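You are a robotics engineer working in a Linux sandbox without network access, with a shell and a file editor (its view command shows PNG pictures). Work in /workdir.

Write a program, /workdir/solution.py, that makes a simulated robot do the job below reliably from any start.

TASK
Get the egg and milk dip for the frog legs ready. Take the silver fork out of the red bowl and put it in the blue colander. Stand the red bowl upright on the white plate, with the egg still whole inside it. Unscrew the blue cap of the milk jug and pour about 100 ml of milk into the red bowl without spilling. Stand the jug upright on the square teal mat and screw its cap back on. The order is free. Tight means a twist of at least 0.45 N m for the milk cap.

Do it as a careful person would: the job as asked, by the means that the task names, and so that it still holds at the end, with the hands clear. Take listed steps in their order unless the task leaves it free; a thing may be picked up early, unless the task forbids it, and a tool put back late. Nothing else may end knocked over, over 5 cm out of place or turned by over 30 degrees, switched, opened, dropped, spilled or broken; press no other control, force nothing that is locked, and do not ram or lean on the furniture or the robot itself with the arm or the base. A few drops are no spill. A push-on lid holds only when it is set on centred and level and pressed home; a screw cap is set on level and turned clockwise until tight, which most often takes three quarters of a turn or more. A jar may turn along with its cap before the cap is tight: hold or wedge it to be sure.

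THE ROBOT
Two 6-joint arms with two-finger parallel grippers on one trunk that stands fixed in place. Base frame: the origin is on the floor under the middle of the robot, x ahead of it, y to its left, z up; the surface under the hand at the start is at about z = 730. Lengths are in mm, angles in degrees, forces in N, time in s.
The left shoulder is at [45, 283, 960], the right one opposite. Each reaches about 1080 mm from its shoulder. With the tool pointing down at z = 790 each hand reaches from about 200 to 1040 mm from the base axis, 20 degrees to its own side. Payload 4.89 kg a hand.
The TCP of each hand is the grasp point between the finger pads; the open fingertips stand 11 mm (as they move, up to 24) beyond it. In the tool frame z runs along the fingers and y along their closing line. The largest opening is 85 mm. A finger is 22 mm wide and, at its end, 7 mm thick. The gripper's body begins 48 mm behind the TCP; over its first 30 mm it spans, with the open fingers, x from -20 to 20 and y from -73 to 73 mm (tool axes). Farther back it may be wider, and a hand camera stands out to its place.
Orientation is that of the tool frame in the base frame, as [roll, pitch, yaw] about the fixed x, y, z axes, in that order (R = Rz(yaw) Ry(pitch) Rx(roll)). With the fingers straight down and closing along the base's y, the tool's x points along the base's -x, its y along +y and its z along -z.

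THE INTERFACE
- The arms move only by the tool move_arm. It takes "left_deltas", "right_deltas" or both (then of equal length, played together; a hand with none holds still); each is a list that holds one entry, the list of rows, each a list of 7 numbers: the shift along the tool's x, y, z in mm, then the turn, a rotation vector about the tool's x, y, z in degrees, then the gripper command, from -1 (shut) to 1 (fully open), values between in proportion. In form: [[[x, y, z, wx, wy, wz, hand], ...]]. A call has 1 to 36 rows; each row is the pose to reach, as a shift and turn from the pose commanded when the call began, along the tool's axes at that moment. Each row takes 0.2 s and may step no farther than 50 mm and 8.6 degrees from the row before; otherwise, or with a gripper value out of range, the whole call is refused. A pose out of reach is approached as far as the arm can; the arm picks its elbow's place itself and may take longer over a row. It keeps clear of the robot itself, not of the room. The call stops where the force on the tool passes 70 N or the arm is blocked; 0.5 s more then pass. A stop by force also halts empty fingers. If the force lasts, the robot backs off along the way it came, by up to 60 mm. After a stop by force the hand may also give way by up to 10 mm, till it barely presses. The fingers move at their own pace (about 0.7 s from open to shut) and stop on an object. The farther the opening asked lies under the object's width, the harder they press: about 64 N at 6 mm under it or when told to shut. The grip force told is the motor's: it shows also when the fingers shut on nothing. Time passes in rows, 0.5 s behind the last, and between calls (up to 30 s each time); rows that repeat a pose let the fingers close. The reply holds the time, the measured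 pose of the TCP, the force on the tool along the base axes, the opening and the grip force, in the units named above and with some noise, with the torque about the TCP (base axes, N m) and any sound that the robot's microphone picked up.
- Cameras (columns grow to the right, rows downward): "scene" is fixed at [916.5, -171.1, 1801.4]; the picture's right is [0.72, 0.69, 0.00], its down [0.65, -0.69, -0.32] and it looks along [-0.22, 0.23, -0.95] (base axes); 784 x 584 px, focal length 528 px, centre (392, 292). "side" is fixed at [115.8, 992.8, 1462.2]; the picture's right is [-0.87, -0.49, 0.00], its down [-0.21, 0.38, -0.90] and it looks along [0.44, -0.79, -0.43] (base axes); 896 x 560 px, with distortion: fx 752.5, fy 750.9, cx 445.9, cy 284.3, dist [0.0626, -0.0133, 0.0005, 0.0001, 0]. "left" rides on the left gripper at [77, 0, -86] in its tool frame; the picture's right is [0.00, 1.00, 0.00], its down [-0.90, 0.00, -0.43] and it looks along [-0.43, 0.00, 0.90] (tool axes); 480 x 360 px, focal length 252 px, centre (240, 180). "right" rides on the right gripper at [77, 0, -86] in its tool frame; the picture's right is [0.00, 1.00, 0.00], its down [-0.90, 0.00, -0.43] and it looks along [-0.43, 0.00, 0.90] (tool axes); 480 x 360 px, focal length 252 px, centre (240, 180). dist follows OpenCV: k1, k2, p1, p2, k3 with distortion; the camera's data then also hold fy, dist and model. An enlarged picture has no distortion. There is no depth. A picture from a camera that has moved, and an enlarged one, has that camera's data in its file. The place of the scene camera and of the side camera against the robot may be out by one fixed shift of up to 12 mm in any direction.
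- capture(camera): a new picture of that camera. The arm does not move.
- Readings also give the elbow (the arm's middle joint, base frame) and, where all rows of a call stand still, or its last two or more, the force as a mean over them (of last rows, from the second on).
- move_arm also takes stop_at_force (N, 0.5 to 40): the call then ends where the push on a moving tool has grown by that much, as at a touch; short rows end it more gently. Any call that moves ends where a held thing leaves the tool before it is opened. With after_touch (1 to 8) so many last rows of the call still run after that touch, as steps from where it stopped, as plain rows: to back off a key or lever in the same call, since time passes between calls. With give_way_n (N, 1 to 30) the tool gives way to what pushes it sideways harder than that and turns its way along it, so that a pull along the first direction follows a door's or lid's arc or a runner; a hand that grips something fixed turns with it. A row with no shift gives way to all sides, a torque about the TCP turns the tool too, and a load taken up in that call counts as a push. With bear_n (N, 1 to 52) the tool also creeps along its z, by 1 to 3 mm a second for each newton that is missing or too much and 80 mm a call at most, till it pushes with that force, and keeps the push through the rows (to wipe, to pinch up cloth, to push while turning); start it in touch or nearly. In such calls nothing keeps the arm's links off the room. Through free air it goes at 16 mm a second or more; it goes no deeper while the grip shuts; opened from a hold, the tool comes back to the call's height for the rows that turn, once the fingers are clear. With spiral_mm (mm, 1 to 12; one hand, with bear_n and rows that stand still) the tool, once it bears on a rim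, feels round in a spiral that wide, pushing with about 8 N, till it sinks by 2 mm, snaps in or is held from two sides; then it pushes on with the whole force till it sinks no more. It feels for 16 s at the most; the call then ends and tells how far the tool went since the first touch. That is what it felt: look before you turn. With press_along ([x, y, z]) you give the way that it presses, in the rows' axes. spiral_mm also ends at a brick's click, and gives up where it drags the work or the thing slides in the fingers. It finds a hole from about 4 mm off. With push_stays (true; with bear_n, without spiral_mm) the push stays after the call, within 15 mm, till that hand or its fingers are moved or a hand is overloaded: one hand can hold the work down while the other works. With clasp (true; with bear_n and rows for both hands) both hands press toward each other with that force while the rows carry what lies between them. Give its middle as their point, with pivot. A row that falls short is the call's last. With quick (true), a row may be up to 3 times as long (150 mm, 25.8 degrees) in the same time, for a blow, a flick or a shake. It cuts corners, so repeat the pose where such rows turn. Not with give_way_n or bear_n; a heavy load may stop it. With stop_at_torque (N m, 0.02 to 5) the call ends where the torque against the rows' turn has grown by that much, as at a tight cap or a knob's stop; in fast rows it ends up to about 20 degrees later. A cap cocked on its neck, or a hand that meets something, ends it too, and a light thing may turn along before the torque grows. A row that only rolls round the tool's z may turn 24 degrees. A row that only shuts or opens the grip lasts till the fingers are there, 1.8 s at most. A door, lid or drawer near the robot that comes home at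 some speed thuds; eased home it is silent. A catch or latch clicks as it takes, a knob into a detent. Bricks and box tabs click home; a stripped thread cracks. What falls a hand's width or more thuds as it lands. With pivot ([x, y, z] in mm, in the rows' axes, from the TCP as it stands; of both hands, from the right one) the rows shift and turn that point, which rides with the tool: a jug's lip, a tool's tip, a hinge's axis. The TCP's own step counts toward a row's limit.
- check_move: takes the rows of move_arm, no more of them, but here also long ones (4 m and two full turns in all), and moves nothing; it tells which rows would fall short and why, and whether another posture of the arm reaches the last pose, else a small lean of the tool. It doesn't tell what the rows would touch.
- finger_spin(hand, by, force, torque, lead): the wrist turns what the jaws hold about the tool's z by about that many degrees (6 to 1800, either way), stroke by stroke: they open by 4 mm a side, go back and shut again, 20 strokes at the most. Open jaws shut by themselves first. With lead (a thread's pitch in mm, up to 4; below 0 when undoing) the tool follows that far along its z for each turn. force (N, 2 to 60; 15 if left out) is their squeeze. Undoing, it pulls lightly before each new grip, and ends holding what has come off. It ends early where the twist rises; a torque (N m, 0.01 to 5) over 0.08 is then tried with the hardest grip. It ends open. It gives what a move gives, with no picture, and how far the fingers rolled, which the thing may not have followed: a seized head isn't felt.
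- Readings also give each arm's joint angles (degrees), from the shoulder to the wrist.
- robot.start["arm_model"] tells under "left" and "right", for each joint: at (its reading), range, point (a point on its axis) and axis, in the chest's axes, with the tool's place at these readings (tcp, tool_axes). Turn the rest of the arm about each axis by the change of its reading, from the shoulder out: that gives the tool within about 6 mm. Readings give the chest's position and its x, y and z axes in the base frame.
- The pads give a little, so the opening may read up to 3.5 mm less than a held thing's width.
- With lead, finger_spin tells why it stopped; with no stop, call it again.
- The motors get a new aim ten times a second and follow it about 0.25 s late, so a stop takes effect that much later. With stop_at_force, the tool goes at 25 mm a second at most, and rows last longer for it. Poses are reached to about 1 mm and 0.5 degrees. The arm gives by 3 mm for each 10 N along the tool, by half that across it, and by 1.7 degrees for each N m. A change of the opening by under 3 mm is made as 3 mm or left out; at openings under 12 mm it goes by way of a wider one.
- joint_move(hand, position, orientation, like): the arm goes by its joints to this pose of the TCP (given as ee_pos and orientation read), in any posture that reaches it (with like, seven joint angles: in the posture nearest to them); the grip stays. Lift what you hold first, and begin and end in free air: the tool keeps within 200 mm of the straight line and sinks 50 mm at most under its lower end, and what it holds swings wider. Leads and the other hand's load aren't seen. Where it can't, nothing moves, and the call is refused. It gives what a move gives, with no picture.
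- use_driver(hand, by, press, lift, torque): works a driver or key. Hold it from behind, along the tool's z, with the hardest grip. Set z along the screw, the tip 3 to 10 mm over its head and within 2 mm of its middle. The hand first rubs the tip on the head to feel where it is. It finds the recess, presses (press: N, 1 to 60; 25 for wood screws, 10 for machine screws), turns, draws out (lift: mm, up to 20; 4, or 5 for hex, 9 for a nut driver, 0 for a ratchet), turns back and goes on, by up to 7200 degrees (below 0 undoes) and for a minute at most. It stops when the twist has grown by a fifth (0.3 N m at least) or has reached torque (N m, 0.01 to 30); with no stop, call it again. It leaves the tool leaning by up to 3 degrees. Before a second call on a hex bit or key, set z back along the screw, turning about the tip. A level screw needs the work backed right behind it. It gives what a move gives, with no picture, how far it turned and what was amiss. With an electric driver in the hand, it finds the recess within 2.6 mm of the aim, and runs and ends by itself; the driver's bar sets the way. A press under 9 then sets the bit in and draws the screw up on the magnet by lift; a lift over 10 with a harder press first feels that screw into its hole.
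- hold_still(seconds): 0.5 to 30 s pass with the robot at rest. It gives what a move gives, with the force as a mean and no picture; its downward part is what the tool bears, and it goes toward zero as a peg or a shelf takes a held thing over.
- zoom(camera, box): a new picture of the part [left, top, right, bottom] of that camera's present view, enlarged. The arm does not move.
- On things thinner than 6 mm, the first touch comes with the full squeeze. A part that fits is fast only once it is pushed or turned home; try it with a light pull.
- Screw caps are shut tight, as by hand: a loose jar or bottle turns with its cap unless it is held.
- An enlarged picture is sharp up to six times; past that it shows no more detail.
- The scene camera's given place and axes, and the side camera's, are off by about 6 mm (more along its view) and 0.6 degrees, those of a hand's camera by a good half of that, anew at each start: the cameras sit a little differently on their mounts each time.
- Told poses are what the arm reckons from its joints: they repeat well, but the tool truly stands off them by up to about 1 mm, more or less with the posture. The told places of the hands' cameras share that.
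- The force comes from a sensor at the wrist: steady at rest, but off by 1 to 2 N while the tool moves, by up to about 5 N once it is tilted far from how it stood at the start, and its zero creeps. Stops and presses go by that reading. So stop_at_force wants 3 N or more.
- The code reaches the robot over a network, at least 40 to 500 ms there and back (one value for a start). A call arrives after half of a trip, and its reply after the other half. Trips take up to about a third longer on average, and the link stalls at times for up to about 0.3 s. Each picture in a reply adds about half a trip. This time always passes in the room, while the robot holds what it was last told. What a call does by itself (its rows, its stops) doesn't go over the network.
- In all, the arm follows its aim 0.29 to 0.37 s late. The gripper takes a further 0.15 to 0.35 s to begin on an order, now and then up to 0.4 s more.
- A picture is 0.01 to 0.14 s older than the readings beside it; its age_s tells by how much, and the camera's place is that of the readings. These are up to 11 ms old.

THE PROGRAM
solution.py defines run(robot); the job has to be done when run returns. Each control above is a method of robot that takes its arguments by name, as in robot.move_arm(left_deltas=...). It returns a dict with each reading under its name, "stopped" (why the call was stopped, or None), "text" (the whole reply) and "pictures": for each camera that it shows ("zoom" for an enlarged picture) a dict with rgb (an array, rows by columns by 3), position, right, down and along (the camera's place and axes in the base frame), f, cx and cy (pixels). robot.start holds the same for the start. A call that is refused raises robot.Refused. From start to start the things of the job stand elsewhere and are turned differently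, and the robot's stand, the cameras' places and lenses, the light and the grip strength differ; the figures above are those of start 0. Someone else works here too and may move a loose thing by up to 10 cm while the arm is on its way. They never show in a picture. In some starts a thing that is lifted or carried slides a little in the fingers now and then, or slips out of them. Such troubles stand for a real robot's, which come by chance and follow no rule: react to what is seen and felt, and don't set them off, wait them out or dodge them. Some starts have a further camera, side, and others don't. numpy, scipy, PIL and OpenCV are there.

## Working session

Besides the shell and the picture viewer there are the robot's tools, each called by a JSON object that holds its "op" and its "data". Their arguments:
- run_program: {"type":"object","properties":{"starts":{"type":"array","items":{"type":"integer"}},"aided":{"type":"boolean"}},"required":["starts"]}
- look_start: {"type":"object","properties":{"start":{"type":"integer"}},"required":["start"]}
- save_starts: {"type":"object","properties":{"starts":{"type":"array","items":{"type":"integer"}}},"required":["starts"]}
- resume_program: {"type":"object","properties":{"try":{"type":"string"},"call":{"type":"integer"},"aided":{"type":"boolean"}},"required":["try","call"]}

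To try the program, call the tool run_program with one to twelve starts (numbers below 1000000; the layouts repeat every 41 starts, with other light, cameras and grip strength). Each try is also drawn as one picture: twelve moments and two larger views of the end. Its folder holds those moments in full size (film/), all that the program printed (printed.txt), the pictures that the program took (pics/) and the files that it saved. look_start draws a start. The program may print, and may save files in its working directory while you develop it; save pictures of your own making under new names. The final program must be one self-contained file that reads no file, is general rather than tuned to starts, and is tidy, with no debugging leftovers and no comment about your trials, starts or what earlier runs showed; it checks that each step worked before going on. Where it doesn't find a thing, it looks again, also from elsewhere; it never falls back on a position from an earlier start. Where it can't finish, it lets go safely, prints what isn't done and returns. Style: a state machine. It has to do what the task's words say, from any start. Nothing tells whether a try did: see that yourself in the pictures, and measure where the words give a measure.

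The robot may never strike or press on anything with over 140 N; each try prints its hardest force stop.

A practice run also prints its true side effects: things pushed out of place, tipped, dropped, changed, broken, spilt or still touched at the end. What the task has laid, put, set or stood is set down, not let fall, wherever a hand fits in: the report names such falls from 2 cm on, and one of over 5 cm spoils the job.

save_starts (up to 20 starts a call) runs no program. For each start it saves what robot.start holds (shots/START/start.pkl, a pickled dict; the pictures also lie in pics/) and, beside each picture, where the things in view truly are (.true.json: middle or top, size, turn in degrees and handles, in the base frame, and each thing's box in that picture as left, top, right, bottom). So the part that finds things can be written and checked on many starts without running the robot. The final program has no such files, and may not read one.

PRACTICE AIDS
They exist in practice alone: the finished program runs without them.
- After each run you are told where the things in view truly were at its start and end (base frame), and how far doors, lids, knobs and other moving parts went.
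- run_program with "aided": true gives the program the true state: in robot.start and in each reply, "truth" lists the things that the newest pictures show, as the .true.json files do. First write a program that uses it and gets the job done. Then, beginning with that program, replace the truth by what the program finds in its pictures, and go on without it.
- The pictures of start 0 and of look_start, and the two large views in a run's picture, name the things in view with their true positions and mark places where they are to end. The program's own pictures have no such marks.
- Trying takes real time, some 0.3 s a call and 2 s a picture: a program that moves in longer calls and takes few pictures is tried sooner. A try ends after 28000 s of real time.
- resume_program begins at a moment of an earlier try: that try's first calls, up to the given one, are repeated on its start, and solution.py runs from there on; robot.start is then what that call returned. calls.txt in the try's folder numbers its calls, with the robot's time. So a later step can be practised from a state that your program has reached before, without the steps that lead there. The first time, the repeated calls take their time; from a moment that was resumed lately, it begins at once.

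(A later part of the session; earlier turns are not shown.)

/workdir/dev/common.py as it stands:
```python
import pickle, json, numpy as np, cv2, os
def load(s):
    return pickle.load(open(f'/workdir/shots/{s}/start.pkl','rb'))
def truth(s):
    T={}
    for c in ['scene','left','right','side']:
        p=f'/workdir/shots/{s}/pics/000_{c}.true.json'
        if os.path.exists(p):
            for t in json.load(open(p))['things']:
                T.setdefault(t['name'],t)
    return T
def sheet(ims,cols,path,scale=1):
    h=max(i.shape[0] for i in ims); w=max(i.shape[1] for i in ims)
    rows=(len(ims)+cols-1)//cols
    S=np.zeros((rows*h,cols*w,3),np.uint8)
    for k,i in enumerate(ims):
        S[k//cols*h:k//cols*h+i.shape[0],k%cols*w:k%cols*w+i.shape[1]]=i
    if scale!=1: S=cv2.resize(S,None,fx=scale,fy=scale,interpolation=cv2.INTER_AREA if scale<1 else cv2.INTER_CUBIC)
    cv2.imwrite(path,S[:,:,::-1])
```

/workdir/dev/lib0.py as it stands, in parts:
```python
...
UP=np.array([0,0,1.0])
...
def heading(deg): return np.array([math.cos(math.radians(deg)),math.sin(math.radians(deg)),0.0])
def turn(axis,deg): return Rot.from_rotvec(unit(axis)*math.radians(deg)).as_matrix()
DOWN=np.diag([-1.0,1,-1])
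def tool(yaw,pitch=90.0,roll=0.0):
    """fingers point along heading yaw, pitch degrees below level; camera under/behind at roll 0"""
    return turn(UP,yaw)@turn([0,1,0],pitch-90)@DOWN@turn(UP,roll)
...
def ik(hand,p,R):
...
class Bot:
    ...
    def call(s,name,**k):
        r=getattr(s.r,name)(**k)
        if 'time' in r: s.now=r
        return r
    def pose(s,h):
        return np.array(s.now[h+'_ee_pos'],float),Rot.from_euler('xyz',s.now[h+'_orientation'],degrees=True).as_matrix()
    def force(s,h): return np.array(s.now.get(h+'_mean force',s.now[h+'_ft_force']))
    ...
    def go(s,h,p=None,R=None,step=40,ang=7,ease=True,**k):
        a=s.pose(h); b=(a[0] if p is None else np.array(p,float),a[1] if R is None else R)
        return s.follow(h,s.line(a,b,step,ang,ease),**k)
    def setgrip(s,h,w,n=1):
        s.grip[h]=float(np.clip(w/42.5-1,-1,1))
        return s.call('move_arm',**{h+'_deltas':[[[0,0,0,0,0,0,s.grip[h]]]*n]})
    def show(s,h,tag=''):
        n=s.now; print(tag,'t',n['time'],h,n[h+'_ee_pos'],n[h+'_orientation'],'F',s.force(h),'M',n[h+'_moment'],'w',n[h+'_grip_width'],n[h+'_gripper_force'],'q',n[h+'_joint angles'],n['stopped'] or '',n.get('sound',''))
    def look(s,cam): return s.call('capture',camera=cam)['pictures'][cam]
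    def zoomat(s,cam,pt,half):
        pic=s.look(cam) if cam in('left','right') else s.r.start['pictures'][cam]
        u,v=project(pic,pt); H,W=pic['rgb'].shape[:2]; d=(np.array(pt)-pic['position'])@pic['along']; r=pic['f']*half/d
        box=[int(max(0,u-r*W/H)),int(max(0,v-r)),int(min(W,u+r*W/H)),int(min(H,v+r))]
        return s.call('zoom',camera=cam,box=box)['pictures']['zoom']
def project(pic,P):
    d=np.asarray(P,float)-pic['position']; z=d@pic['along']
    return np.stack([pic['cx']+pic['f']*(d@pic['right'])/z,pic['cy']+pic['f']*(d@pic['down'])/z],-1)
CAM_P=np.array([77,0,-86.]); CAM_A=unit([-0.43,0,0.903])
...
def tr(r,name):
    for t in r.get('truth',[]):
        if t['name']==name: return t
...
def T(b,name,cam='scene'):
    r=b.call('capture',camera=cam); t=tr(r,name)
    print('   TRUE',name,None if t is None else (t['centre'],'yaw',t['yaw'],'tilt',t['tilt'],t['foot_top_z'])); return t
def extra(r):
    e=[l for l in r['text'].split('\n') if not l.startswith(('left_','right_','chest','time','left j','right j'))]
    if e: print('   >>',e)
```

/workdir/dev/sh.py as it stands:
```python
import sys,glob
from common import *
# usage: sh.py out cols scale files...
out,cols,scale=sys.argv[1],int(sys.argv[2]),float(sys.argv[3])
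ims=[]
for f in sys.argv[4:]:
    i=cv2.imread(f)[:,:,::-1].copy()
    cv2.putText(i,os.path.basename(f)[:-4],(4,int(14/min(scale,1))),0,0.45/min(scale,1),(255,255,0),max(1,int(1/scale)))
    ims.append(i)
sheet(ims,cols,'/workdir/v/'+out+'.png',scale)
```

```bash
cd /workdir/runs/008_start0; cut -c1-200 printed.txt | sed 's/np.float64//g' | head -40; cd pics;  python3 ../../../dev/sh.py a 4 1 $(ls *_left.png | head -1) 2>/dev/null; ls *.png | tr '\n' ' '
```

```text
up t 225.0 right [559.2, 46.7, 1021.4] [-179.8, 50.1, -110.5] F [-1.04 -2.41 -3.89] M [0.17, -0.13, 0.04] w 15.7 63.7 q [19.2, 17.1, 0.0, 112.7, 167.3, 54.0, -37.5]  
[  30.62001362   38.24790118   70.47498692  103.44598248   60.89321698
 -100.75083822]
 t 243.2 left [546.5, -160.5, 946.1] [-180.0, 29.4, 50.3] F [-1.2  0.8 -0.4] M [-0.09, -0.11, 0.11] w 42.8 63.1 q [30.6, 38.2, 0.0, 70.9, 104.1, 61.0, -100.4]  
66 250.3 [(-3.48), (-3.48)] [-0.56 -0.4  -3.48] [0.28, -0.07, 0.02] [179.5, -15.9, -89.7]
70 256.1 [(-3.44), (-3.47)] [-0.36 -0.75 -3.47] [0.34, -0.02, 0.02] [-179.8, -20.2, -89.9]
74 261.7 [(-4.1), (-4.08)] [-0.32 -0.63 -4.08] [0.25, -0.03, 0.0] [-179.9, -24.0, -90.3]
78 267.5 [(-3.9), (-3.88)] [-0.93 -0.42 -3.88] [0.25, -0.1, 0.05] [180.0, -28.1, -89.8]
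80 272.5 [(-4.21), (-4.19)] [-0.59 -0.42 -4.19] [0.22, -0.09, 0.04] [-179.9, -29.8, -90.3]
81 278.0 [(-4.47), (-4.48)] [-0.4   0.16 -4.48] [0.16, -0.04, 0.01] [180.0, -31.0, -89.7]
82 283.5 [(-4.11), (-4.11)] [-0.08 -0.41 -4.11] [0.24, 0.01, -0.02] [180.0, -32.0, -90.2]
83 289.1 [(-4.09), (-4.07)] [-0.16 -0.1  -4.07] [0.22, -0.03, 0.01] [179.9, -33.0, -89.7]
84 294.6 [(-4.31), (-4.32)] [-0.31 -0.64 -4.32] [0.24, -0.03, 0.01] [179.9, -34.1, -90.1]
85 300.1 [(-4.61), (-4.66)] [ 0.08 -0.13 -4.66] [0.17, 0.04, -0.04] [-179.8, -34.8, -90.3]
86 305.7 [(-4.14), (-4.13)] [-0.43 -0.32 -4.13] [0.27, 0.0, 0.0] [-179.9, -36.1, -89.7]
87 311.3 [(-3.92), (-3.93)] [-0.48  0.56 -3.93] [0.17, -0.04, 0.01] [179.8, -37.1, -90.1]
88 316.8 [(-4.31), (-4.33)] [-0.06 -0.12 -4.33] [0.18, -0.01, 0.01] [-179.8, -37.9, -90.3]
89 322.2 [(-4.53), (-4.52)] [-0.91  0.19 -4.52] [0.15, -0.08, 0.05] [-180.0, -38.9, -89.6]
90 327.8 [(-4.76), (-4.77)] [-0.05 -0.45 -4.77] [0.17, 0.0, 0.0] [179.9, -40.0, -90.1]
91 333.2 [(-4.05), (-4.03)] [-0.41 -0.6  -4.03] [0.26, -0.03, 0.02] [179.8, -41.0, -90.0]
92 338.8 [(-3.92), (-3.91)] [ 0.38 -0.38 -3.91] [0.26, 0.04, -0.04] [179.8, -41.9, -90.0]
93 344.3 [(-4.61), (-4.65)] [-0.16  0.01 -4.65] [0.15, 0.02, -0.03] [-179.9, -43.3, -89.8]
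94 349.8 [(-4.64), (-4.67)] [-0.33  0.73 -4.67] [0.09, -0.03, 0.01] [-179.5, -43.9, -90.1]
95 355.3 [(-4.86), (-4.89)] [-0.61 -0.24 -4.89] [0.15, -0.03, 0.02] [179.6, -44.9, -89.9]
96 360.8 [(-4.73), (-4.75)] [-0.19 -0.17 -4.75] [0.12, 0.01, -0.01] [179.9, -46.3, -90.1]
97 366.3 [(-4.65), (-4.67)] [ 0.21 -0.38 -4.67] [0.14, 0.04, -0.06] [-179.6, -46.9, -90.4]
98 371.8 [(-4.97), (-4.95)] [ 0.   -0.37 -4.95] [0.09, 0.02, -0.03] [179.9, -48.3, -89.7]
99 377.7 [(-4.91), (-4.89)] [-0.22 -0.54 -4.89] [0.18, 0.02, -0.02] [179.8, -48.7, -90.1]
back t 384.2 right [461.9, -365.2, 948.2] [-179.9, -20.3, -89.8] F [-1.   -0.97 -5.2 ] M [0.21, -0.11, 0.05] w 15.7 63.5 q [0.7, -4.0, 0.0, 126.1, 122.1, 110.3, -89.5]  
[{'name': 'fork', 'centre': [458.0, -246.0, 787.0], 'size': [167.0, 22.0, 2.0], 'yaw': 75.0, 'tilt': 32, 'foot_top_z': [742.0, 833.0]}, {'name': 'colander', 'centre': [820.0, 91.0, 780.0], 'size': [23
108_side.png 110_left.png 111_left.png 112_zoom.png 121_left.png 122_side.png 140_left.png 141_zoom.png 146_left.png 147_zoom.png 151_left.png 152_zoom.png 156_left.png 157_zoom.png 162_left.png 163_zoom.png 167_left.png 168_zoom.png 172_left.png 173_zoom.png 178_left.png 179_zoom.png 183_left.png 184_zoom.png 188_left.png 189_zoom.png 194_left.png 195_zoom.png 199_left.png 200_zoom.png 204_left.png 205_zoom.png 210_left.png 211_zoom.png 215_left.png 216_zoom.png 220_left.png 221_zoom.png 225_left.png 226_zoom.png 231_left.png 232_zoom.png 236_left.png 237_zoom.png 241_left.png 242_zoom.png 246_left.png 247_zoom.png 
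```

View /workdir/runs/008_start0/film.png

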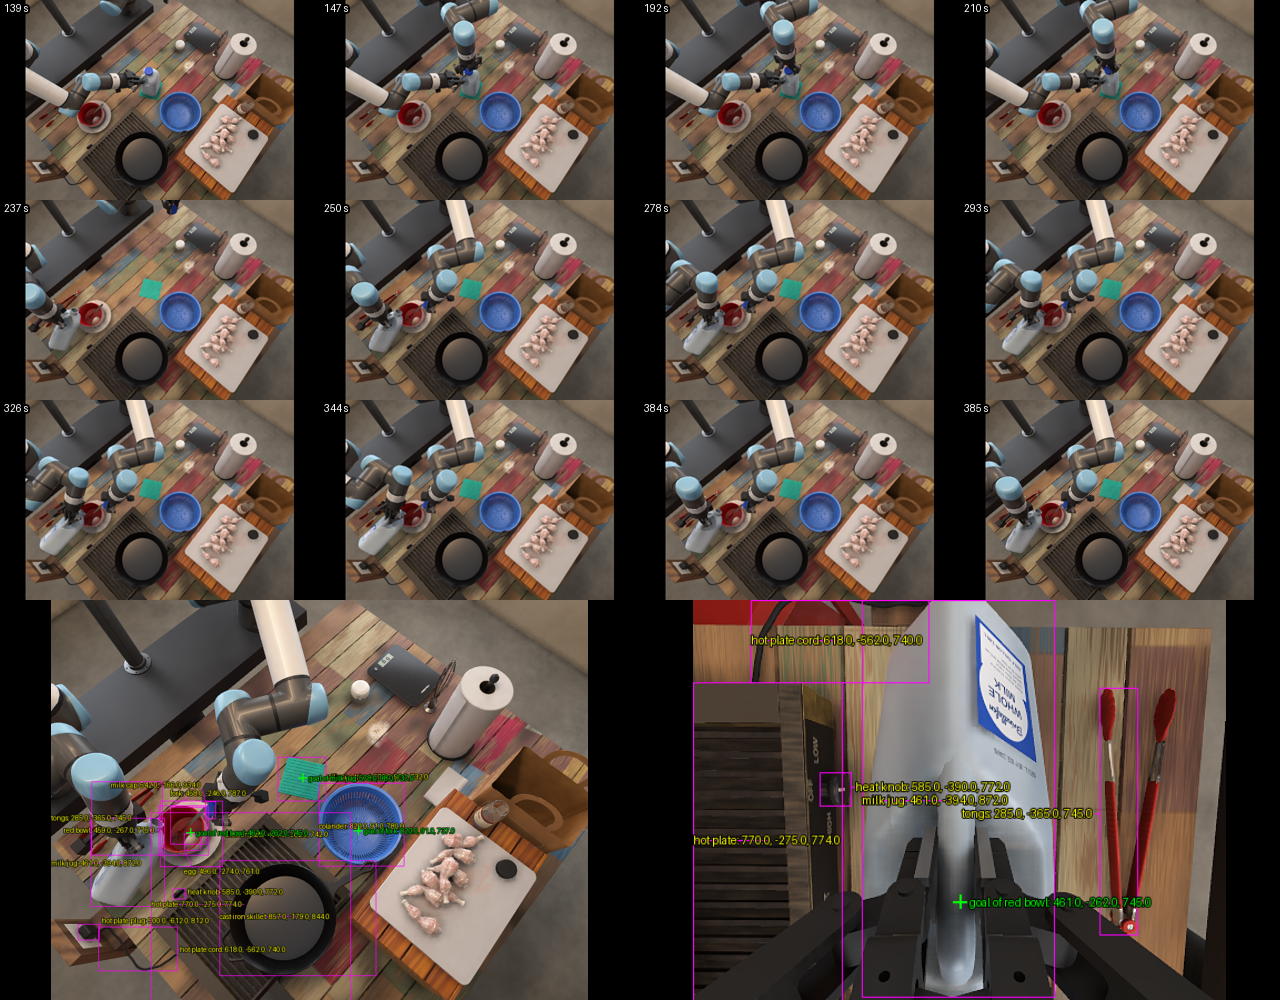

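```bash
cd /workdir/runs/008_start0/pics; cat > /workdir/dev/sh <<'E'
#!/bin/bash
PYTHONPATH=/workdir/dev python3 /workdir/dev/sh.py "$@"
E
chmod +x /workdir/dev/sh; /workdir/dev/sh a 4 1 110_left.png 112_zoom.png 121_left.png 141_zoom.png 168_zoom.png 195_zoom.png 211_zoom.png 221_zoom.png 232_zoom.png 242_zoom.png 246_left.png 247_zoom.png
```

```text
Traceback (most recent call last):
  File "/workdir/dev/sh.py", line 2, in <module>
    from common import *
  File "/workdir/dev/common.py", line 1, in <module>
    import pickle, json, numpy as np, cv2, os
ModuleNotFoundError: No module named 'cv2'
```

View /workdir/v/a.png

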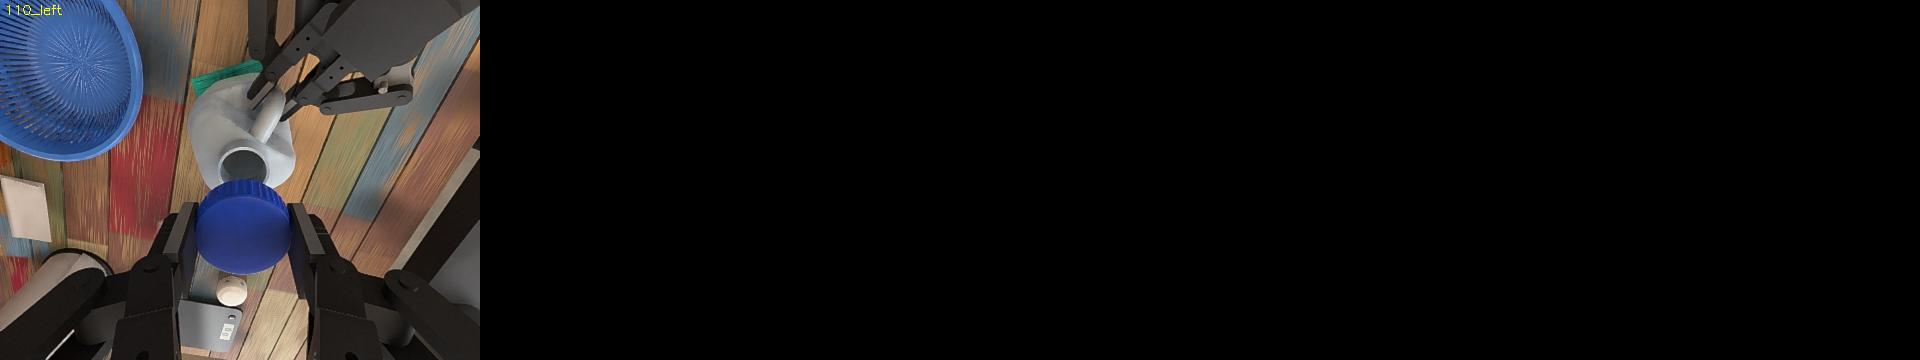

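```bash
cd /workdir/runs/008_start0/pics; cat > /workdir/dev/sh <<'E'
#!/bin/bash
python3 /workdir/dev/sh.py "$@"
E
/workdir/dev/sh a 4 1 112_zoom.png 121_left.png 141_zoom.png 168_zoom.png 184_zoom.png 195_zoom.png 211_zoom.png 221_zoom.png 232_zoom.png 242_zoom.png 246_left.png 247_zoom.png
```

```text
(no output)
```

View /workdir/v/a.png

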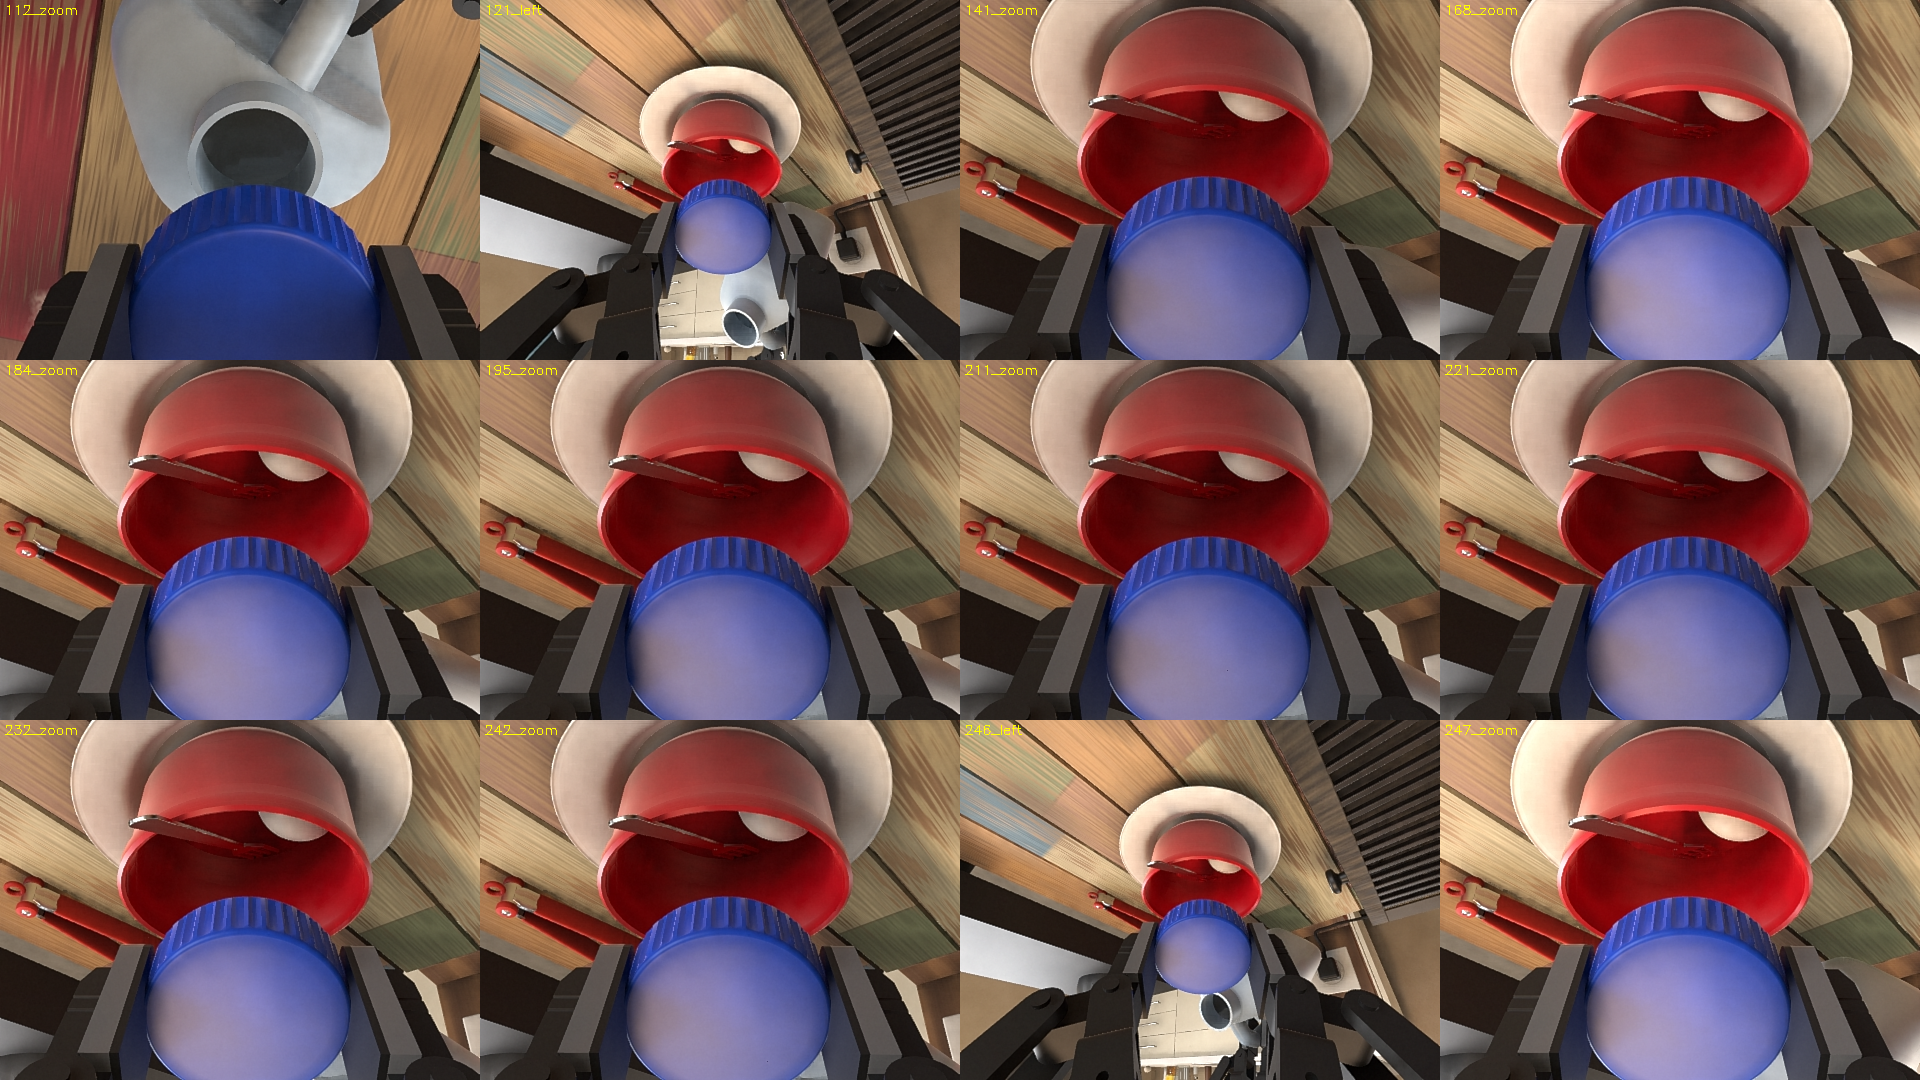

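```bash
cd /workdir/dev; cat >> lib0.py <<'E'
def aim(target,yaw,pitch,dist,roll=0,off=18):
    """target seen off degrees above the picture's middle"""
    L=turn(UP,yaw)@turn([0,1,0],pitch-90)@DOWN@turn(UP,roll)
    R=L@turn([0,1,0],25.46-off)
    return np.array(target,float)-dist*L[:,2]-R@CAM_P,R
def zbox(pic,pt,half):
    u,v=project(pic,pt); H,W=pic['rgb'].shape[:2]; d=(np.array(pt)-pic['position'])@pic['along']; r=pic['f']*half/d
    return [int(max(0,u-r*W/H)),int(max(0,v-r)),int(min(W,u+r*W/H)),int(min(H,v+r))]
E
cat > e4.py <<'E'
def run(robot):
    b=Bot(robot); b.grip={'left':-1,'right':-1}
    b.go('left',b.pose('left')[0]+UP*60,step=15)
    B=np.array([459,-265,813.]); A=np.array([576,97,734.]); 
    p0,R0=b.pose('right'); yaw0=69
    lip=A+heading(yaw0)*18+UP*248; lipT=R0.T@(lip-p0); 
    def at(L,yaw,t):
        R=tool(yaw,40+t); return L-R@lipT,R
    b.go('left',[500,350,1150],DOWN)
    h='right'
    b.go(h,*at(lip+UP*120,69,0),step=15)
    L=B-heading(90)*20+UP*50
    b.go(h,*at(L+UP*230,90,30),step=20,ang=3)
    b.go(h,*at(L+UP*70,90,60),step=10,ang=3)
    p,R=aim(B+[0,0,-50],-135,50,400); print(ik('left',p,R)); b.go('left',p,R); b.show('left'); pic=b.look('left'); T(b,'milk jug','scene')
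    box=zbox(pic,B-UP*10,90)
    b.go(h,*at(L+UP*10,90,80),ang=2,step=5)
    for t in range(82,112,2):
        b.go(h,*at(L,90,t),ang=1,step=5)
        F=[]
        for k in range(4):
            r=b.call('hold_still',seconds=0.5); F.append(float(b.force(h)[2])); extra(r)
        b.call('zoom',camera='left',box=box)
        print(t,b.now['time'],F,tr(b.now,'milk jug')['tilt'],b.now['right_orientation'])
        if F[-1]-F[0]>0.25: break
    for i in range(3):
        for k in range(4):
            r=b.call('hold_still',seconds=0.5); print(b.now['time'],b.force(h)[2]); extra(r)
        b.call('zoom',camera='left',box=box)
    b.go(h,*at(L+UP*20,90,75),ang=4,step=10); b.call('hold_still',seconds=2); b.show(h,'back'); b.call('zoom',camera='left',box=box); print([t for t in b.now['truth'] if t['name'] in('red bowl','milk jug') or 'size' not in t])
E
cat lib0.py e4.py > ../solution.py
```

```text
(no output)
```

{"op": "resume_program", "data": {"try": "007_start0", "call": 81, "aided": true}}

```text
start 0: the program ran to its end; ended at 330 s after 81 calls; force stops 0; side effects: milk jug tipped; milk jug/cap is still touched; milk jug is still touched; picture: runs/009_start0/film.png
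truly, at the start (base frame, mm): fork middle [844.0, -195.0, 877.0], turned 85.0 degrees; colander middle [820.0, 91.0, 780.0], turned -90.0 degrees; red bowl middle [857.0, -220.0, 861.0], turned -90.0 degrees; dinner plate middle [461.0, -262.0, 742.0], turned -167.0 degrees; milk jug middle [856.0, 282.0, 854.0], turned -66.0 degrees; silicone trivet middle [578.0, 98.0, 732.0], turned 120.0 degrees; milk cap middle [856.0, 282.0, 973.0], turned -66.0 degrees; heat knob middle [585.0, -390.0, 772.0], turned to 0.0 degrees (shut 0.0, open 240.0); dial middle [510.0, 450.0, 778.0], turned to 0.0 degrees (shut 0.0, open 355.0); cast iron skillet middle [857.0, -179.0, 844.0], turned 73.0 degrees
truly, at the end (base frame, mm): fork middle [458.0, -242.0, 788.0], turned 74.0 degrees; colander middle [820.0, 91.0, 780.0], turned -90.0 degrees; red bowl middle [459.0, -265.0, 775.0], turned -92.0 degrees; dinner plate middle [461.0, -262.0, 742.0], turned -167.0 degrees; milk jug middle [459.0, -407.0, 869.0], turned -13.0 degrees; silicone trivet middle [578.0, 98.0, 732.0], turned 120.0 degrees; milk cap middle [555.0, -167.0, 1025.0], turned 63.0 degrees; egg middle [495.0, -270.0, 761.0], turned 162.0 degrees; heat knob middle [585.0, -390.0, 772.0], turned to 0.0 degrees (shut 0.0, open 240.0); tongs middle [285.0, -365.0, 745.0], turned -90.0 degrees; hot plate plug middle [500.0, -612.0, 812.0], turned 180.0 degrees; hot plate cord middle [618.0, -562.0, 740.0]; cast iron skillet middle [857.0, -179.0, 844.0], turned 73.0 degrees; hot plate middle [770.0, -275.0, 774.0], turned -90.0 degrees
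truly, parts that move: heat knob turns from 0 (shut) to 240 (open) degrees: 0 at the start, 0 to 0 on the way, 0 at the end; dial turns from 0 (shut) to 355 (open) degrees: 0 at the start, 0 to 0 on the way, 0 at the end
[  29.47320821   39.24671367   55.13519754   84.68934975   58.78450925
 -108.24038434]
 t 240.2 left [559.9, -161.9, 1036.4] [-179.7, 32.3, 44.8] F [-0.9  0.7 -0.5] M [-0.08, -0.06, 0.11] w 42.8 63.2 q [29.6, 39.2, 0.0, 55.4, 84.7, 59.1, -108.4]  
   TRUE milk jug ([459.0, -400.0, 888.0], 'yaw', -24.0, 'tilt', 61, [768.0, 1007.0])
82 251.5 [-4.12, -4.14, -4.13, -4.13] 83 [179.8, -32.3, -89.7]
84 258.4 [-4.09, -4.08, -4.07, -4.06] 84 [-179.9, -33.9, -90.2]
86 265.6 [-4.86, -4.87, -4.91, -4.88] 87 [-179.8, -36.0, -90.2]
88 272.6 [-4.38, -4.37, -4.39, -4.38] 89 [-179.9, -38.1, -90.2]
90 279.5 [-4.54, -4.56, -4.54, -4.58] 90 [179.9, -39.8, -89.7]
92 286.6 [-3.76, -3.79, -3.82, -3.8] 92 [180.0, -42.0, -90.1]
94 293.7 [-4.45, -4.35, -4.33, -4.29] 94 [179.9, -44.1, -90.1]
96 300.6 [-3.96, -3.87, -3.83, -3.73] 96 [-179.7, -46.0, -89.8]
98 307.6 [-3.12, -2.97, -2.9, -2.81] 98 [179.9, -48.0, -90.0]
309.3 -2.75
310.7 -2.72
311.9 -2.64
313.2 -2.65
314.8 -2.62
316.0 -2.64
317.3 -2.65
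318.5 -2.59
320.1 -2.61
321.4 -2.61
322.6 -2.6
323.9 -2.62
back t 329.8 right [462.1, -360.9, 936.2] [179.8, -25.2, -89.9] F [-0.63 -0.51 -2.61] M [0.13, -0.07, 0.03] w 15.7 63.5 q [4.0, -0.9, 0.0, 126.2, 123.2, 115.2, -85.6]  
[{'name': 'red bowl', 'centre': [459.0, -265.0, 775.0], 'size': [138.0, 135.0, 77.0], 'yaw': -92.0, 'tilt': 0, 'foot_top_z': [736.0, 813.0]}, {'name': 'milk jug', 'centre': [459.0, -407.0, 869.0], 'size': [96.0, 96.0, 248.0], 'yaw': -13.0, 'tilt': 76, 'foot_top_z': [773.0, 966.0]}, {'name': 'heat knob', 'centre': [585.0, -390.0, 772.0], 'handles': [[581.0, -390.0, 772.0]], 'moves': 'turns', 'axis': [1.0, 0.0, 0.0], 'pivot': [600.0, -390.0, 772.0], 'now': 0.0, 'shut_open': [0.0, 240.0]}, {'name': 'hot plate cord', 'centre': [618.0, -562.0, 740.0], 'corners': [[741.0, -485.0, 770.0], [731.0, -481.0, 761.0], [497.0, -595.0, 743.0], [503.0, -605.0, 769.0]], 'top_z': 782.0}]
```

```bash
cd /workdir/runs/009_start0/pics; ls *.png | tr '\n' ' '; /workdir/dev/sh a 4 1 $(ls *_left.png | tail -1) $(ls *_zoom.png | tail -11)
```

```text
109_side.png 118_left.png 119_scene.png 126_zoom.png 133_zoom.png 139_zoom.png 146_zoom.png 152_zoom.png 159_zoom.png 165_zoom.png 172_zoom.png 178_zoom.png 183_zoom.png 189_zoom.png 194_zoom.png 197_zoom.png 
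```

View /workdir/v/a.png

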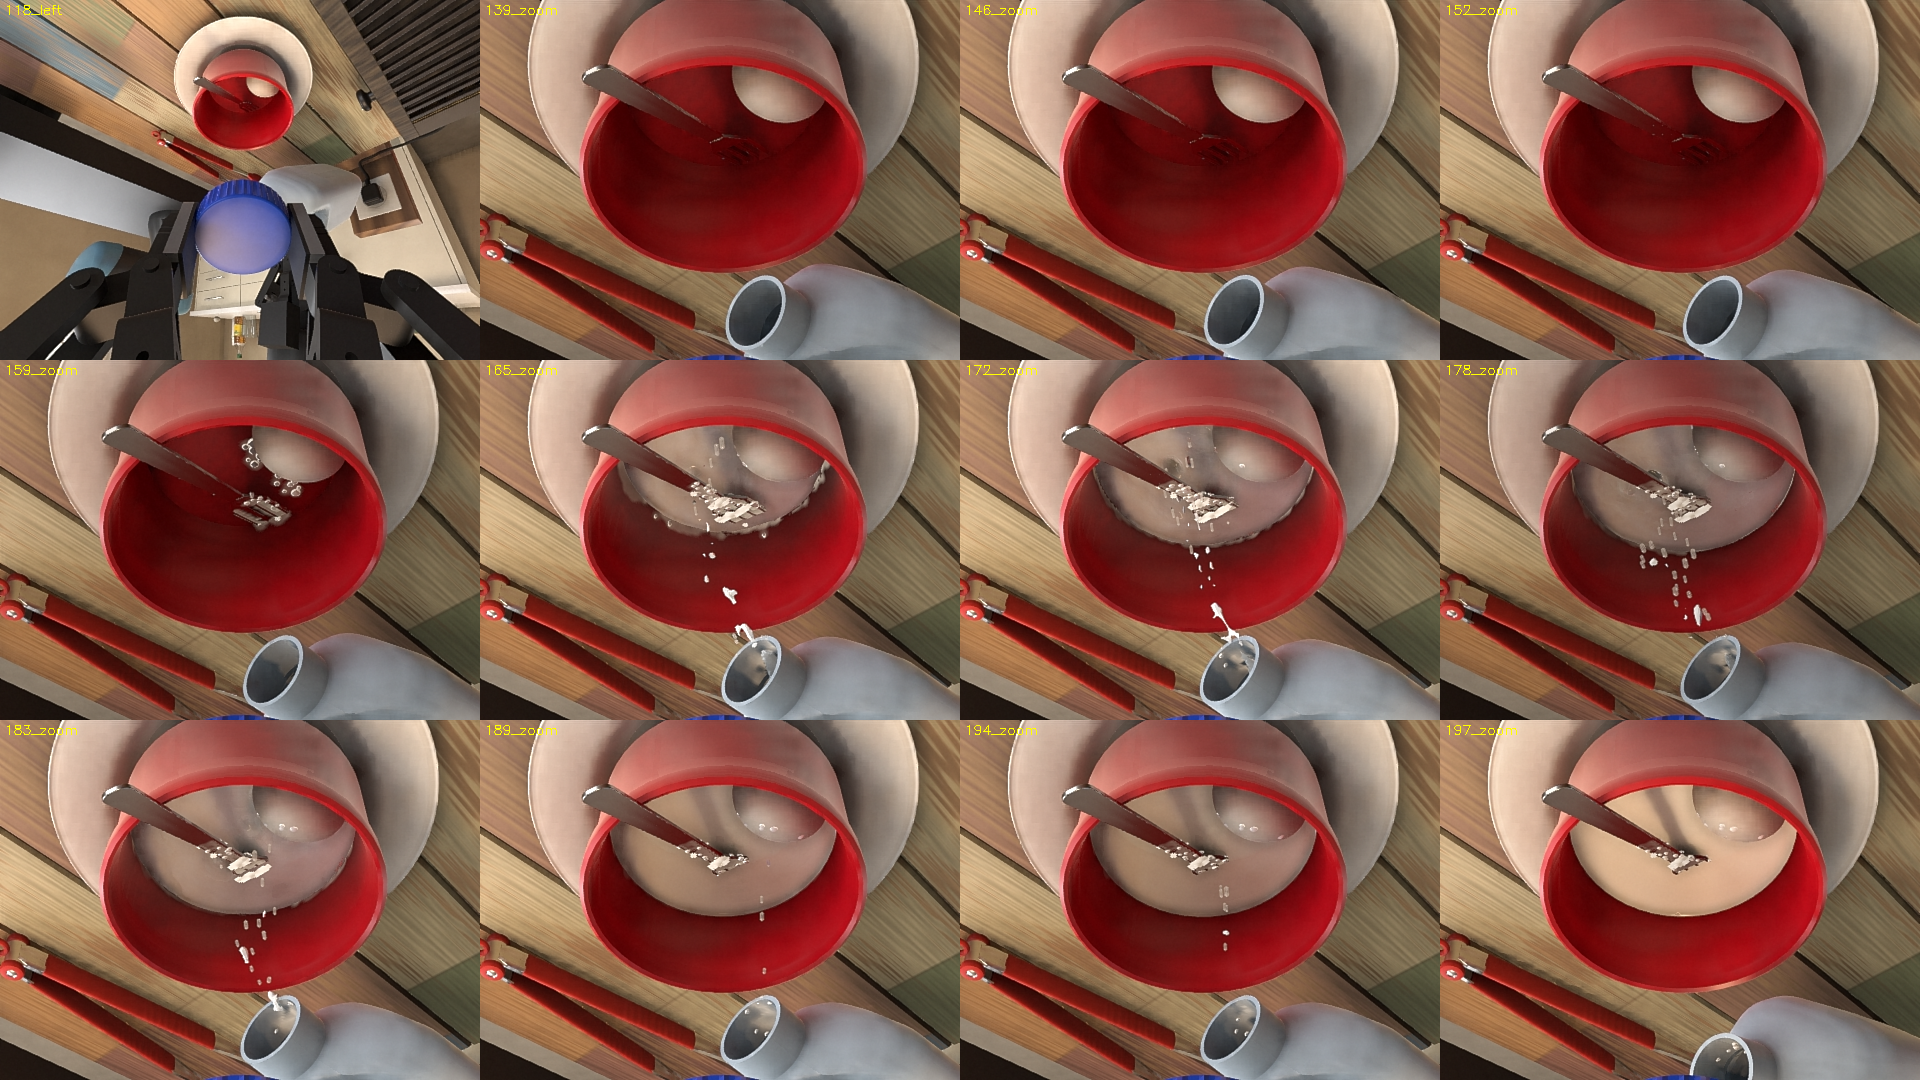

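```bash
cd /workdir/dev; head -3 ../runs/007_start0/printed.txt | cut -c1-200; tail -1 ../runs/009_start0/calls.txt; cat > e5.py <<'E'
def run(robot):
    b=Bot(robot); b.grip={'left':-1,'right':-1}
    B=np.array([459,-265,813.]); A=np.array([576,97,734.]); 
    p0,R0=np.array([559.5,47.4,921.3]),tool(69,40); yaw0=69
    lip=A+heading(yaw0)*18+UP*248; lipT=R0.T@(lip-p0); 
    def at(L,yaw,t):
        R=tool(yaw,40+t); return L-R@lipT,R
    b.go('left',[500,350,1150],DOWN)
    h='right'; L=B-heading(90)*20+UP*50
    b.go(h,*at(L+UP*260,90,30),step=20,ang=3)
    b.go(h,*at(lip+UP*120,69,0),step=20,ang=3)
    b.go(h,*at(lip+UP*15,69,0),step=20,ang=3)
    b.go(h,*at(lip-UP*8,69,0),step=2,ease=False,stop_at_force=8); b.show(h); t=T(b,'milk jug')
    h='left'; R=tool(60,90)
    C=np.array([*t['centre'][:2],1001.])
    b.go(h,C+UP*80,R); b.look(h); b.go(h,C+UP*5,R,step=15); b.look(h); T(b,'milk cap')
    r=b.go(h,C-UP*12,R,step=1,ease=False,stop_at_force=5); b.show(h); extra(r); T(b,'milk cap')
    for i in range(3):
        r=b.call('finger_spin',hand=h,by=540,force=40,lead=3.5,torque=0.7); extra(r)
        b.show(h,'spin'); b.show('right'); T(b,'milk cap','side')
        if r['stopped']: break
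    b.setgrip(h,0,3); b.show(h,'grip')
    p,R=b.pose(h)
    r=b.go(h,p,R@turn(UP,20),ang=1,ease=False,stop_at_torque=0.55); b.show(h); b.show('right'); extra(r);T(b,'milk cap','side')
    b.setgrip(h,70,3); b.setgrip('right',45,3)
    p,R=b.pose('right'); b.go('right',p-R[:,2]*100); b.go('right',[400,-400,1100],DOWN)
    b.go(h,R=tool(0,90)); b.setgrip(h,0,3); p,R=b.pose(h)
    b.go(h,p+UP*90,step=15); b.go(h,[575,605,p[2]+90],step=25); b.go(h,[575,605,p[2]+35],step=25)
    b.go(h,[575,605,p[2]],step=2,ease=False,stop_at_force=4); b.show(h); b.setgrip(h,70,3); b.go(h,b.pose(h)[0]+UP*60); b.call('hold_still',seconds=2)
    b.look(h); b.zoomat(h,[500,620,750],60); b.zoomat('scene',[500,620,750],60)
E
cat lib0.py e5.py > ../solution.py
```

```text
 t 146.7 left [578.9, 97.1, 991.5] [-179.9, 0.0, 159.9] F [-0.2 -0.2 -0.2] M [0.02, -0.02, 0.0] w 68.3 0.1 q [19.2, 17.4, 0.0, 92.3, 109.7, 89.9, -0.9]  
grip t 149.7 left [578.8, 97.0, 991.7] [-179.8, 0.1, 159.9] F [-0.4  -0.41  0.04] M [0.01, -0.05, 0.01] w 42.3 62.4 q [19.2, 17.4, 0.0, 92.3, 109.7, 89.8, -1.0]  
 t 149.7 right [559.5, 47.0, 919.6] [179.8, 50.2, -111.4] F [-0.78 -2.17 -0.62] M [0.1, -0.13, 0.06] w 15.7 63.3 q [19.3, 28.3, 0.0, 116.7, 183.0, 54.3, -36.7]  
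162 330.0 s zoom
```

{"op": "resume_program", "data": {"try": "009_start0", "call": 162, "aided": true}}

```text
start 0: the program crashed; ended at 439 s after 34 calls; force stops 0; side effects: none; picture: runs/010_start0/film.png
truly, at the start (base frame, mm): fork middle [844.0, -195.0, 877.0], turned 85.0 degrees; colander middle [820.0, 91.0, 780.0], turned -90.0 degrees; red bowl middle [857.0, -220.0, 861.0], turned -90.0 degrees; dinner plate middle [461.0, -262.0, 742.0], turned -167.0 degrees; milk jug middle [856.0, 282.0, 854.0], turned -66.0 degrees; silicone trivet middle [578.0, 98.0, 732.0], turned 120.0 degrees; milk cap middle [856.0, 282.0, 973.0], turned -66.0 degrees; heat knob middle [585.0, -390.0, 772.0], turned to 0.0 degrees (shut 0.0, open 240.0); dial middle [510.0, 450.0, 778.0], turned to 0.0 degrees (shut 0.0, open 355.0); cast iron skillet middle [857.0, -179.0, 844.0], turned 73.0 degrees
truly, at the end (base frame, mm): fork middle [458.0, -242.0, 788.0], turned 74.0 degrees; colander middle [820.0, 91.0, 780.0], turned -90.0 degrees; red bowl middle [459.0, -265.0, 775.0], turned -92.0 degrees; dinner plate middle [461.0, -262.0, 742.0], turned -167.0 degrees; milk jug middle [579.0, 599.0, 872.0], turned -70.0 degrees; silicone trivet middle [578.0, 98.0, 732.0], turned 120.0 degrees; milk cap middle [579.0, 599.0, 991.0], turned -21.0 degrees; standing whisk middle [715.0, 584.0, 851.0], turned -90.0 degrees; kitchen scale middle [570.0, 620.0, 739.0], turned -90.0 degrees; paper towel roll middle [838.0, 527.0, 880.0], turned -90.0 degrees; kitchen scale tare button middle [484.0, 565.0, 749.0], slid to -0.0 (shut 0.0, open 2.0); dial middle [510.0, 450.0, 778.0], turned to 0.0 degrees (shut 0.0, open 355.0); kitchen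 timer middle [510.0, 450.0, 747.0], turned -90.0 degrees; hot plate plug middle [500.0, -612.0, 812.0], turned 180.0 degrees; egg middle [495.0, -270.0, 761.0], turned 162.0 degrees; tongs middle [285.0, -365.0, 745.0], turned -90.0 degrees
truly, parts that move: heat knob turns from 0 (shut) to 240 (open) degrees: 0 at the start, 0 to 0 on the way, 0 at the end; dial turns from 0 (shut) to 355 (open) degrees: 0 at the start, 0 to 0 on the way, 0 at the end; kitchen scale tare button slides from 0 (shut) to 2 (open) mm: -0 at the start, -0 to -0 on the way, -0 at the end
se to the torque asked for 
 t 396.9 right [560.0, 46.8, 920.3] [-179.7, 50.0, -110.8] F [-1.   -2.13 -0.79] M [0.5, -0.16, 0.06] w 15.7 64.0 q [19.3, 28.2, 0.0, 116.6, 182.5, 54.3, -37.2] the twist at the wrist rose to the torque asked for 
   TRUE milk cap ([580.0, 94.0, 978.0], 'yaw', -20.0, 'tilt', 1, [970.0, 986.0])
grip t 399.4 left [576.9, 96.2, 993.3] [-179.4, 0.7, 144.4] F [-0.44 -0.22  0.53] M [0.0, -0.02, 0.0] w 42.8 62.1 q [19.0, 16.8, 0.0, 92.9, 110.3, 89.2, -16.5]  
STOP left stopped in row 4 (left hand): the torque grew by the amount asked; the commanded pose is now the measured one
 t 400.9 left [577.4, 96.2, 993.6] [-179.2, 0.7, 143.4] F [ 0.3 -0.1  1.4] M [0.0, -0.02, 0.09] w 42.8 62.3 q [19.0, 16.9, 0.0, 92.8, 110.1, 89.0, -17.6] stopped in row 4 (left hand): the torque grew by the amount asked; the commanded pose is now the measured one 
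 t 400.9 right [559.7, 46.7, 920.8] [-179.8, 49.8, -111.8] F [-1.8 -2.4 -2.7] M [0.29, -0.21, -0.08] w 15.7 63.6 q [19.6, 28.0, 0.0, 116.7, 183.0, 55.2, -36.1] stopped in row 4 (left hand): the torque grew by the amount asked; the commanded pose is now the measured one 
   >> ['stopped in row 4 (left hand): the torque grew by the amount asked; the commanded pose is now the measured one']
   TRUE milk cap ([581.0, 93.0, 978.0], 'yaw', -21.0, 'tilt', 1, [970.0, 986.0])
STOP left stopped in row 13 (left hand): the force on the tool changed by as much as was asked; the commanded pose now lies on the row's line, as far along as the tool got
 t 431.1 left [575.5, 605.0, 1007.7] [-180.0, 0.0, 179.7] F [-0.3 -0.7  1.6] M [0.07, -0.01, 0.0] w 42.8 63.0 q [-33.9, 8.3, 0.0, 101.2, 109.5, 90.0, -34.2] stopped in row 13 (left hand): the force on the tool changed by as much as was asked; the commanded pose now lies on the row's line, as far along as the tool got 
Traceback (most recent call last):
  File "solution.py", line 126, in run
    b.look(h); b.zoomat(h,[500,620,750],60); b.zoomat('scene',[500,620,750],60)
                                             ~~~~~~~~^^^^^^^^^^^^^^^^^^^^^^^^^^
  File "solution.py", line 65, in zoomat
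    pic=s.look(cam) if cam in('left','right') else s.r.start['pictures'][cam]
                                                   ~~~~~~~~~~~~~~~~~~~~~^^^^^
KeyError: 'scene'
```

```bash
cd /workdir/runs/010_start0; cut -c1-210 printed.txt | head -12; cd pics; ls *.png | tr '\n' ' '; /workdir/dev/sh a 4 1 $(ls *_left.png | tail -4) $(ls *_zoom.png | tail -1)
```

```text
STOP right stopped in row 12 (right hand): the force on the tool changed by as much as was asked; the commanded pose now lies on the row's line, as far along as the tool got
 t 355.9 right [559.9, 47.2, 920.1] [-179.6, 50.0, -110.8] F [-1.1 -2.5 -1.2] M [0.27, -0.14, 0.02] w 15.7 63.9 q [19.4, 28.2, 0.0, 116.6, 182.7, 54.4, -37.1] stopped in row 12 (right hand): the force on the to
   TRUE milk jug ([576.0, 97.0, 858.0], 'yaw', -64.0, 'tilt', 0, [734.0, 982.0])
   TRUE milk cap ([576.0, 97.0, 992.0], 'yaw', -104.0, 'tilt', 0, [984.0, 999.0])
STOP left stopped in row 16 (left hand): the force on the tool changed by as much as was asked; the commanded pose now lies on the row's line, as far along as the tool got
 t 367.3 left [576.5, 97.2, 994.7] [-179.8, 0.0, -120.0] F [0.5 0.6 1. ] M [0.08, -0.01, -0.01] w 42.8 63.2 q [19.3, 16.9, 0.0, 92.5, 109.6, 90.0, 79.3] stopped in row 16 (left hand): the force on the tool chan
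   >> ["stopped in row 16 (left hand): the force on the tool changed by as much as was asked; the commanded pose now lies on the row's line, as far along as the tool got"]
   TRUE milk cap ([577.0, 97.0, 981.0], 'yaw', -104.0, 'tilt', 0, [973.0, 988.0])
   >> ['fingers rolled: 252.0', 'strokes: 4', 'stopped: the twist at the wrist rose to the torque asked for']
spin t 396.9 left [577.0, 96.4, 993.1] [-179.4, 0.7, 144.4] F [ 0.03 -0.34  0.38] M [0.01, -0.03, 0.0] w 63.6 0.0 q [19.1, 16.9, 0.0, 92.9, 110.3, 89.3, -16.5] the twist at the wrist rose to the torque asked fo
 t 396.9 right [560.0, 46.8, 920.3] [-179.7, 50.0, -110.8] F [-1.   -2.13 -0.79] M [0.5, -0.16, 0.06] w 15.7 64.0 q [19.3, 28.2, 0.0, 116.6, 182.5, 54.3, -37.2] the twist at the wrist rose to the torque asked f
   TRUE milk cap ([580.0, 94.0, 978.0], 'yaw', -20.0, 'tilt', 1, [970.0, 986.0])
199_zoom.png 206_scene.png 208_left.png 210_left.png 211_scene.png 213_scene.png 216_side.png 219_side.png 234_left.png 235_left.png 236_zoom.png 
```

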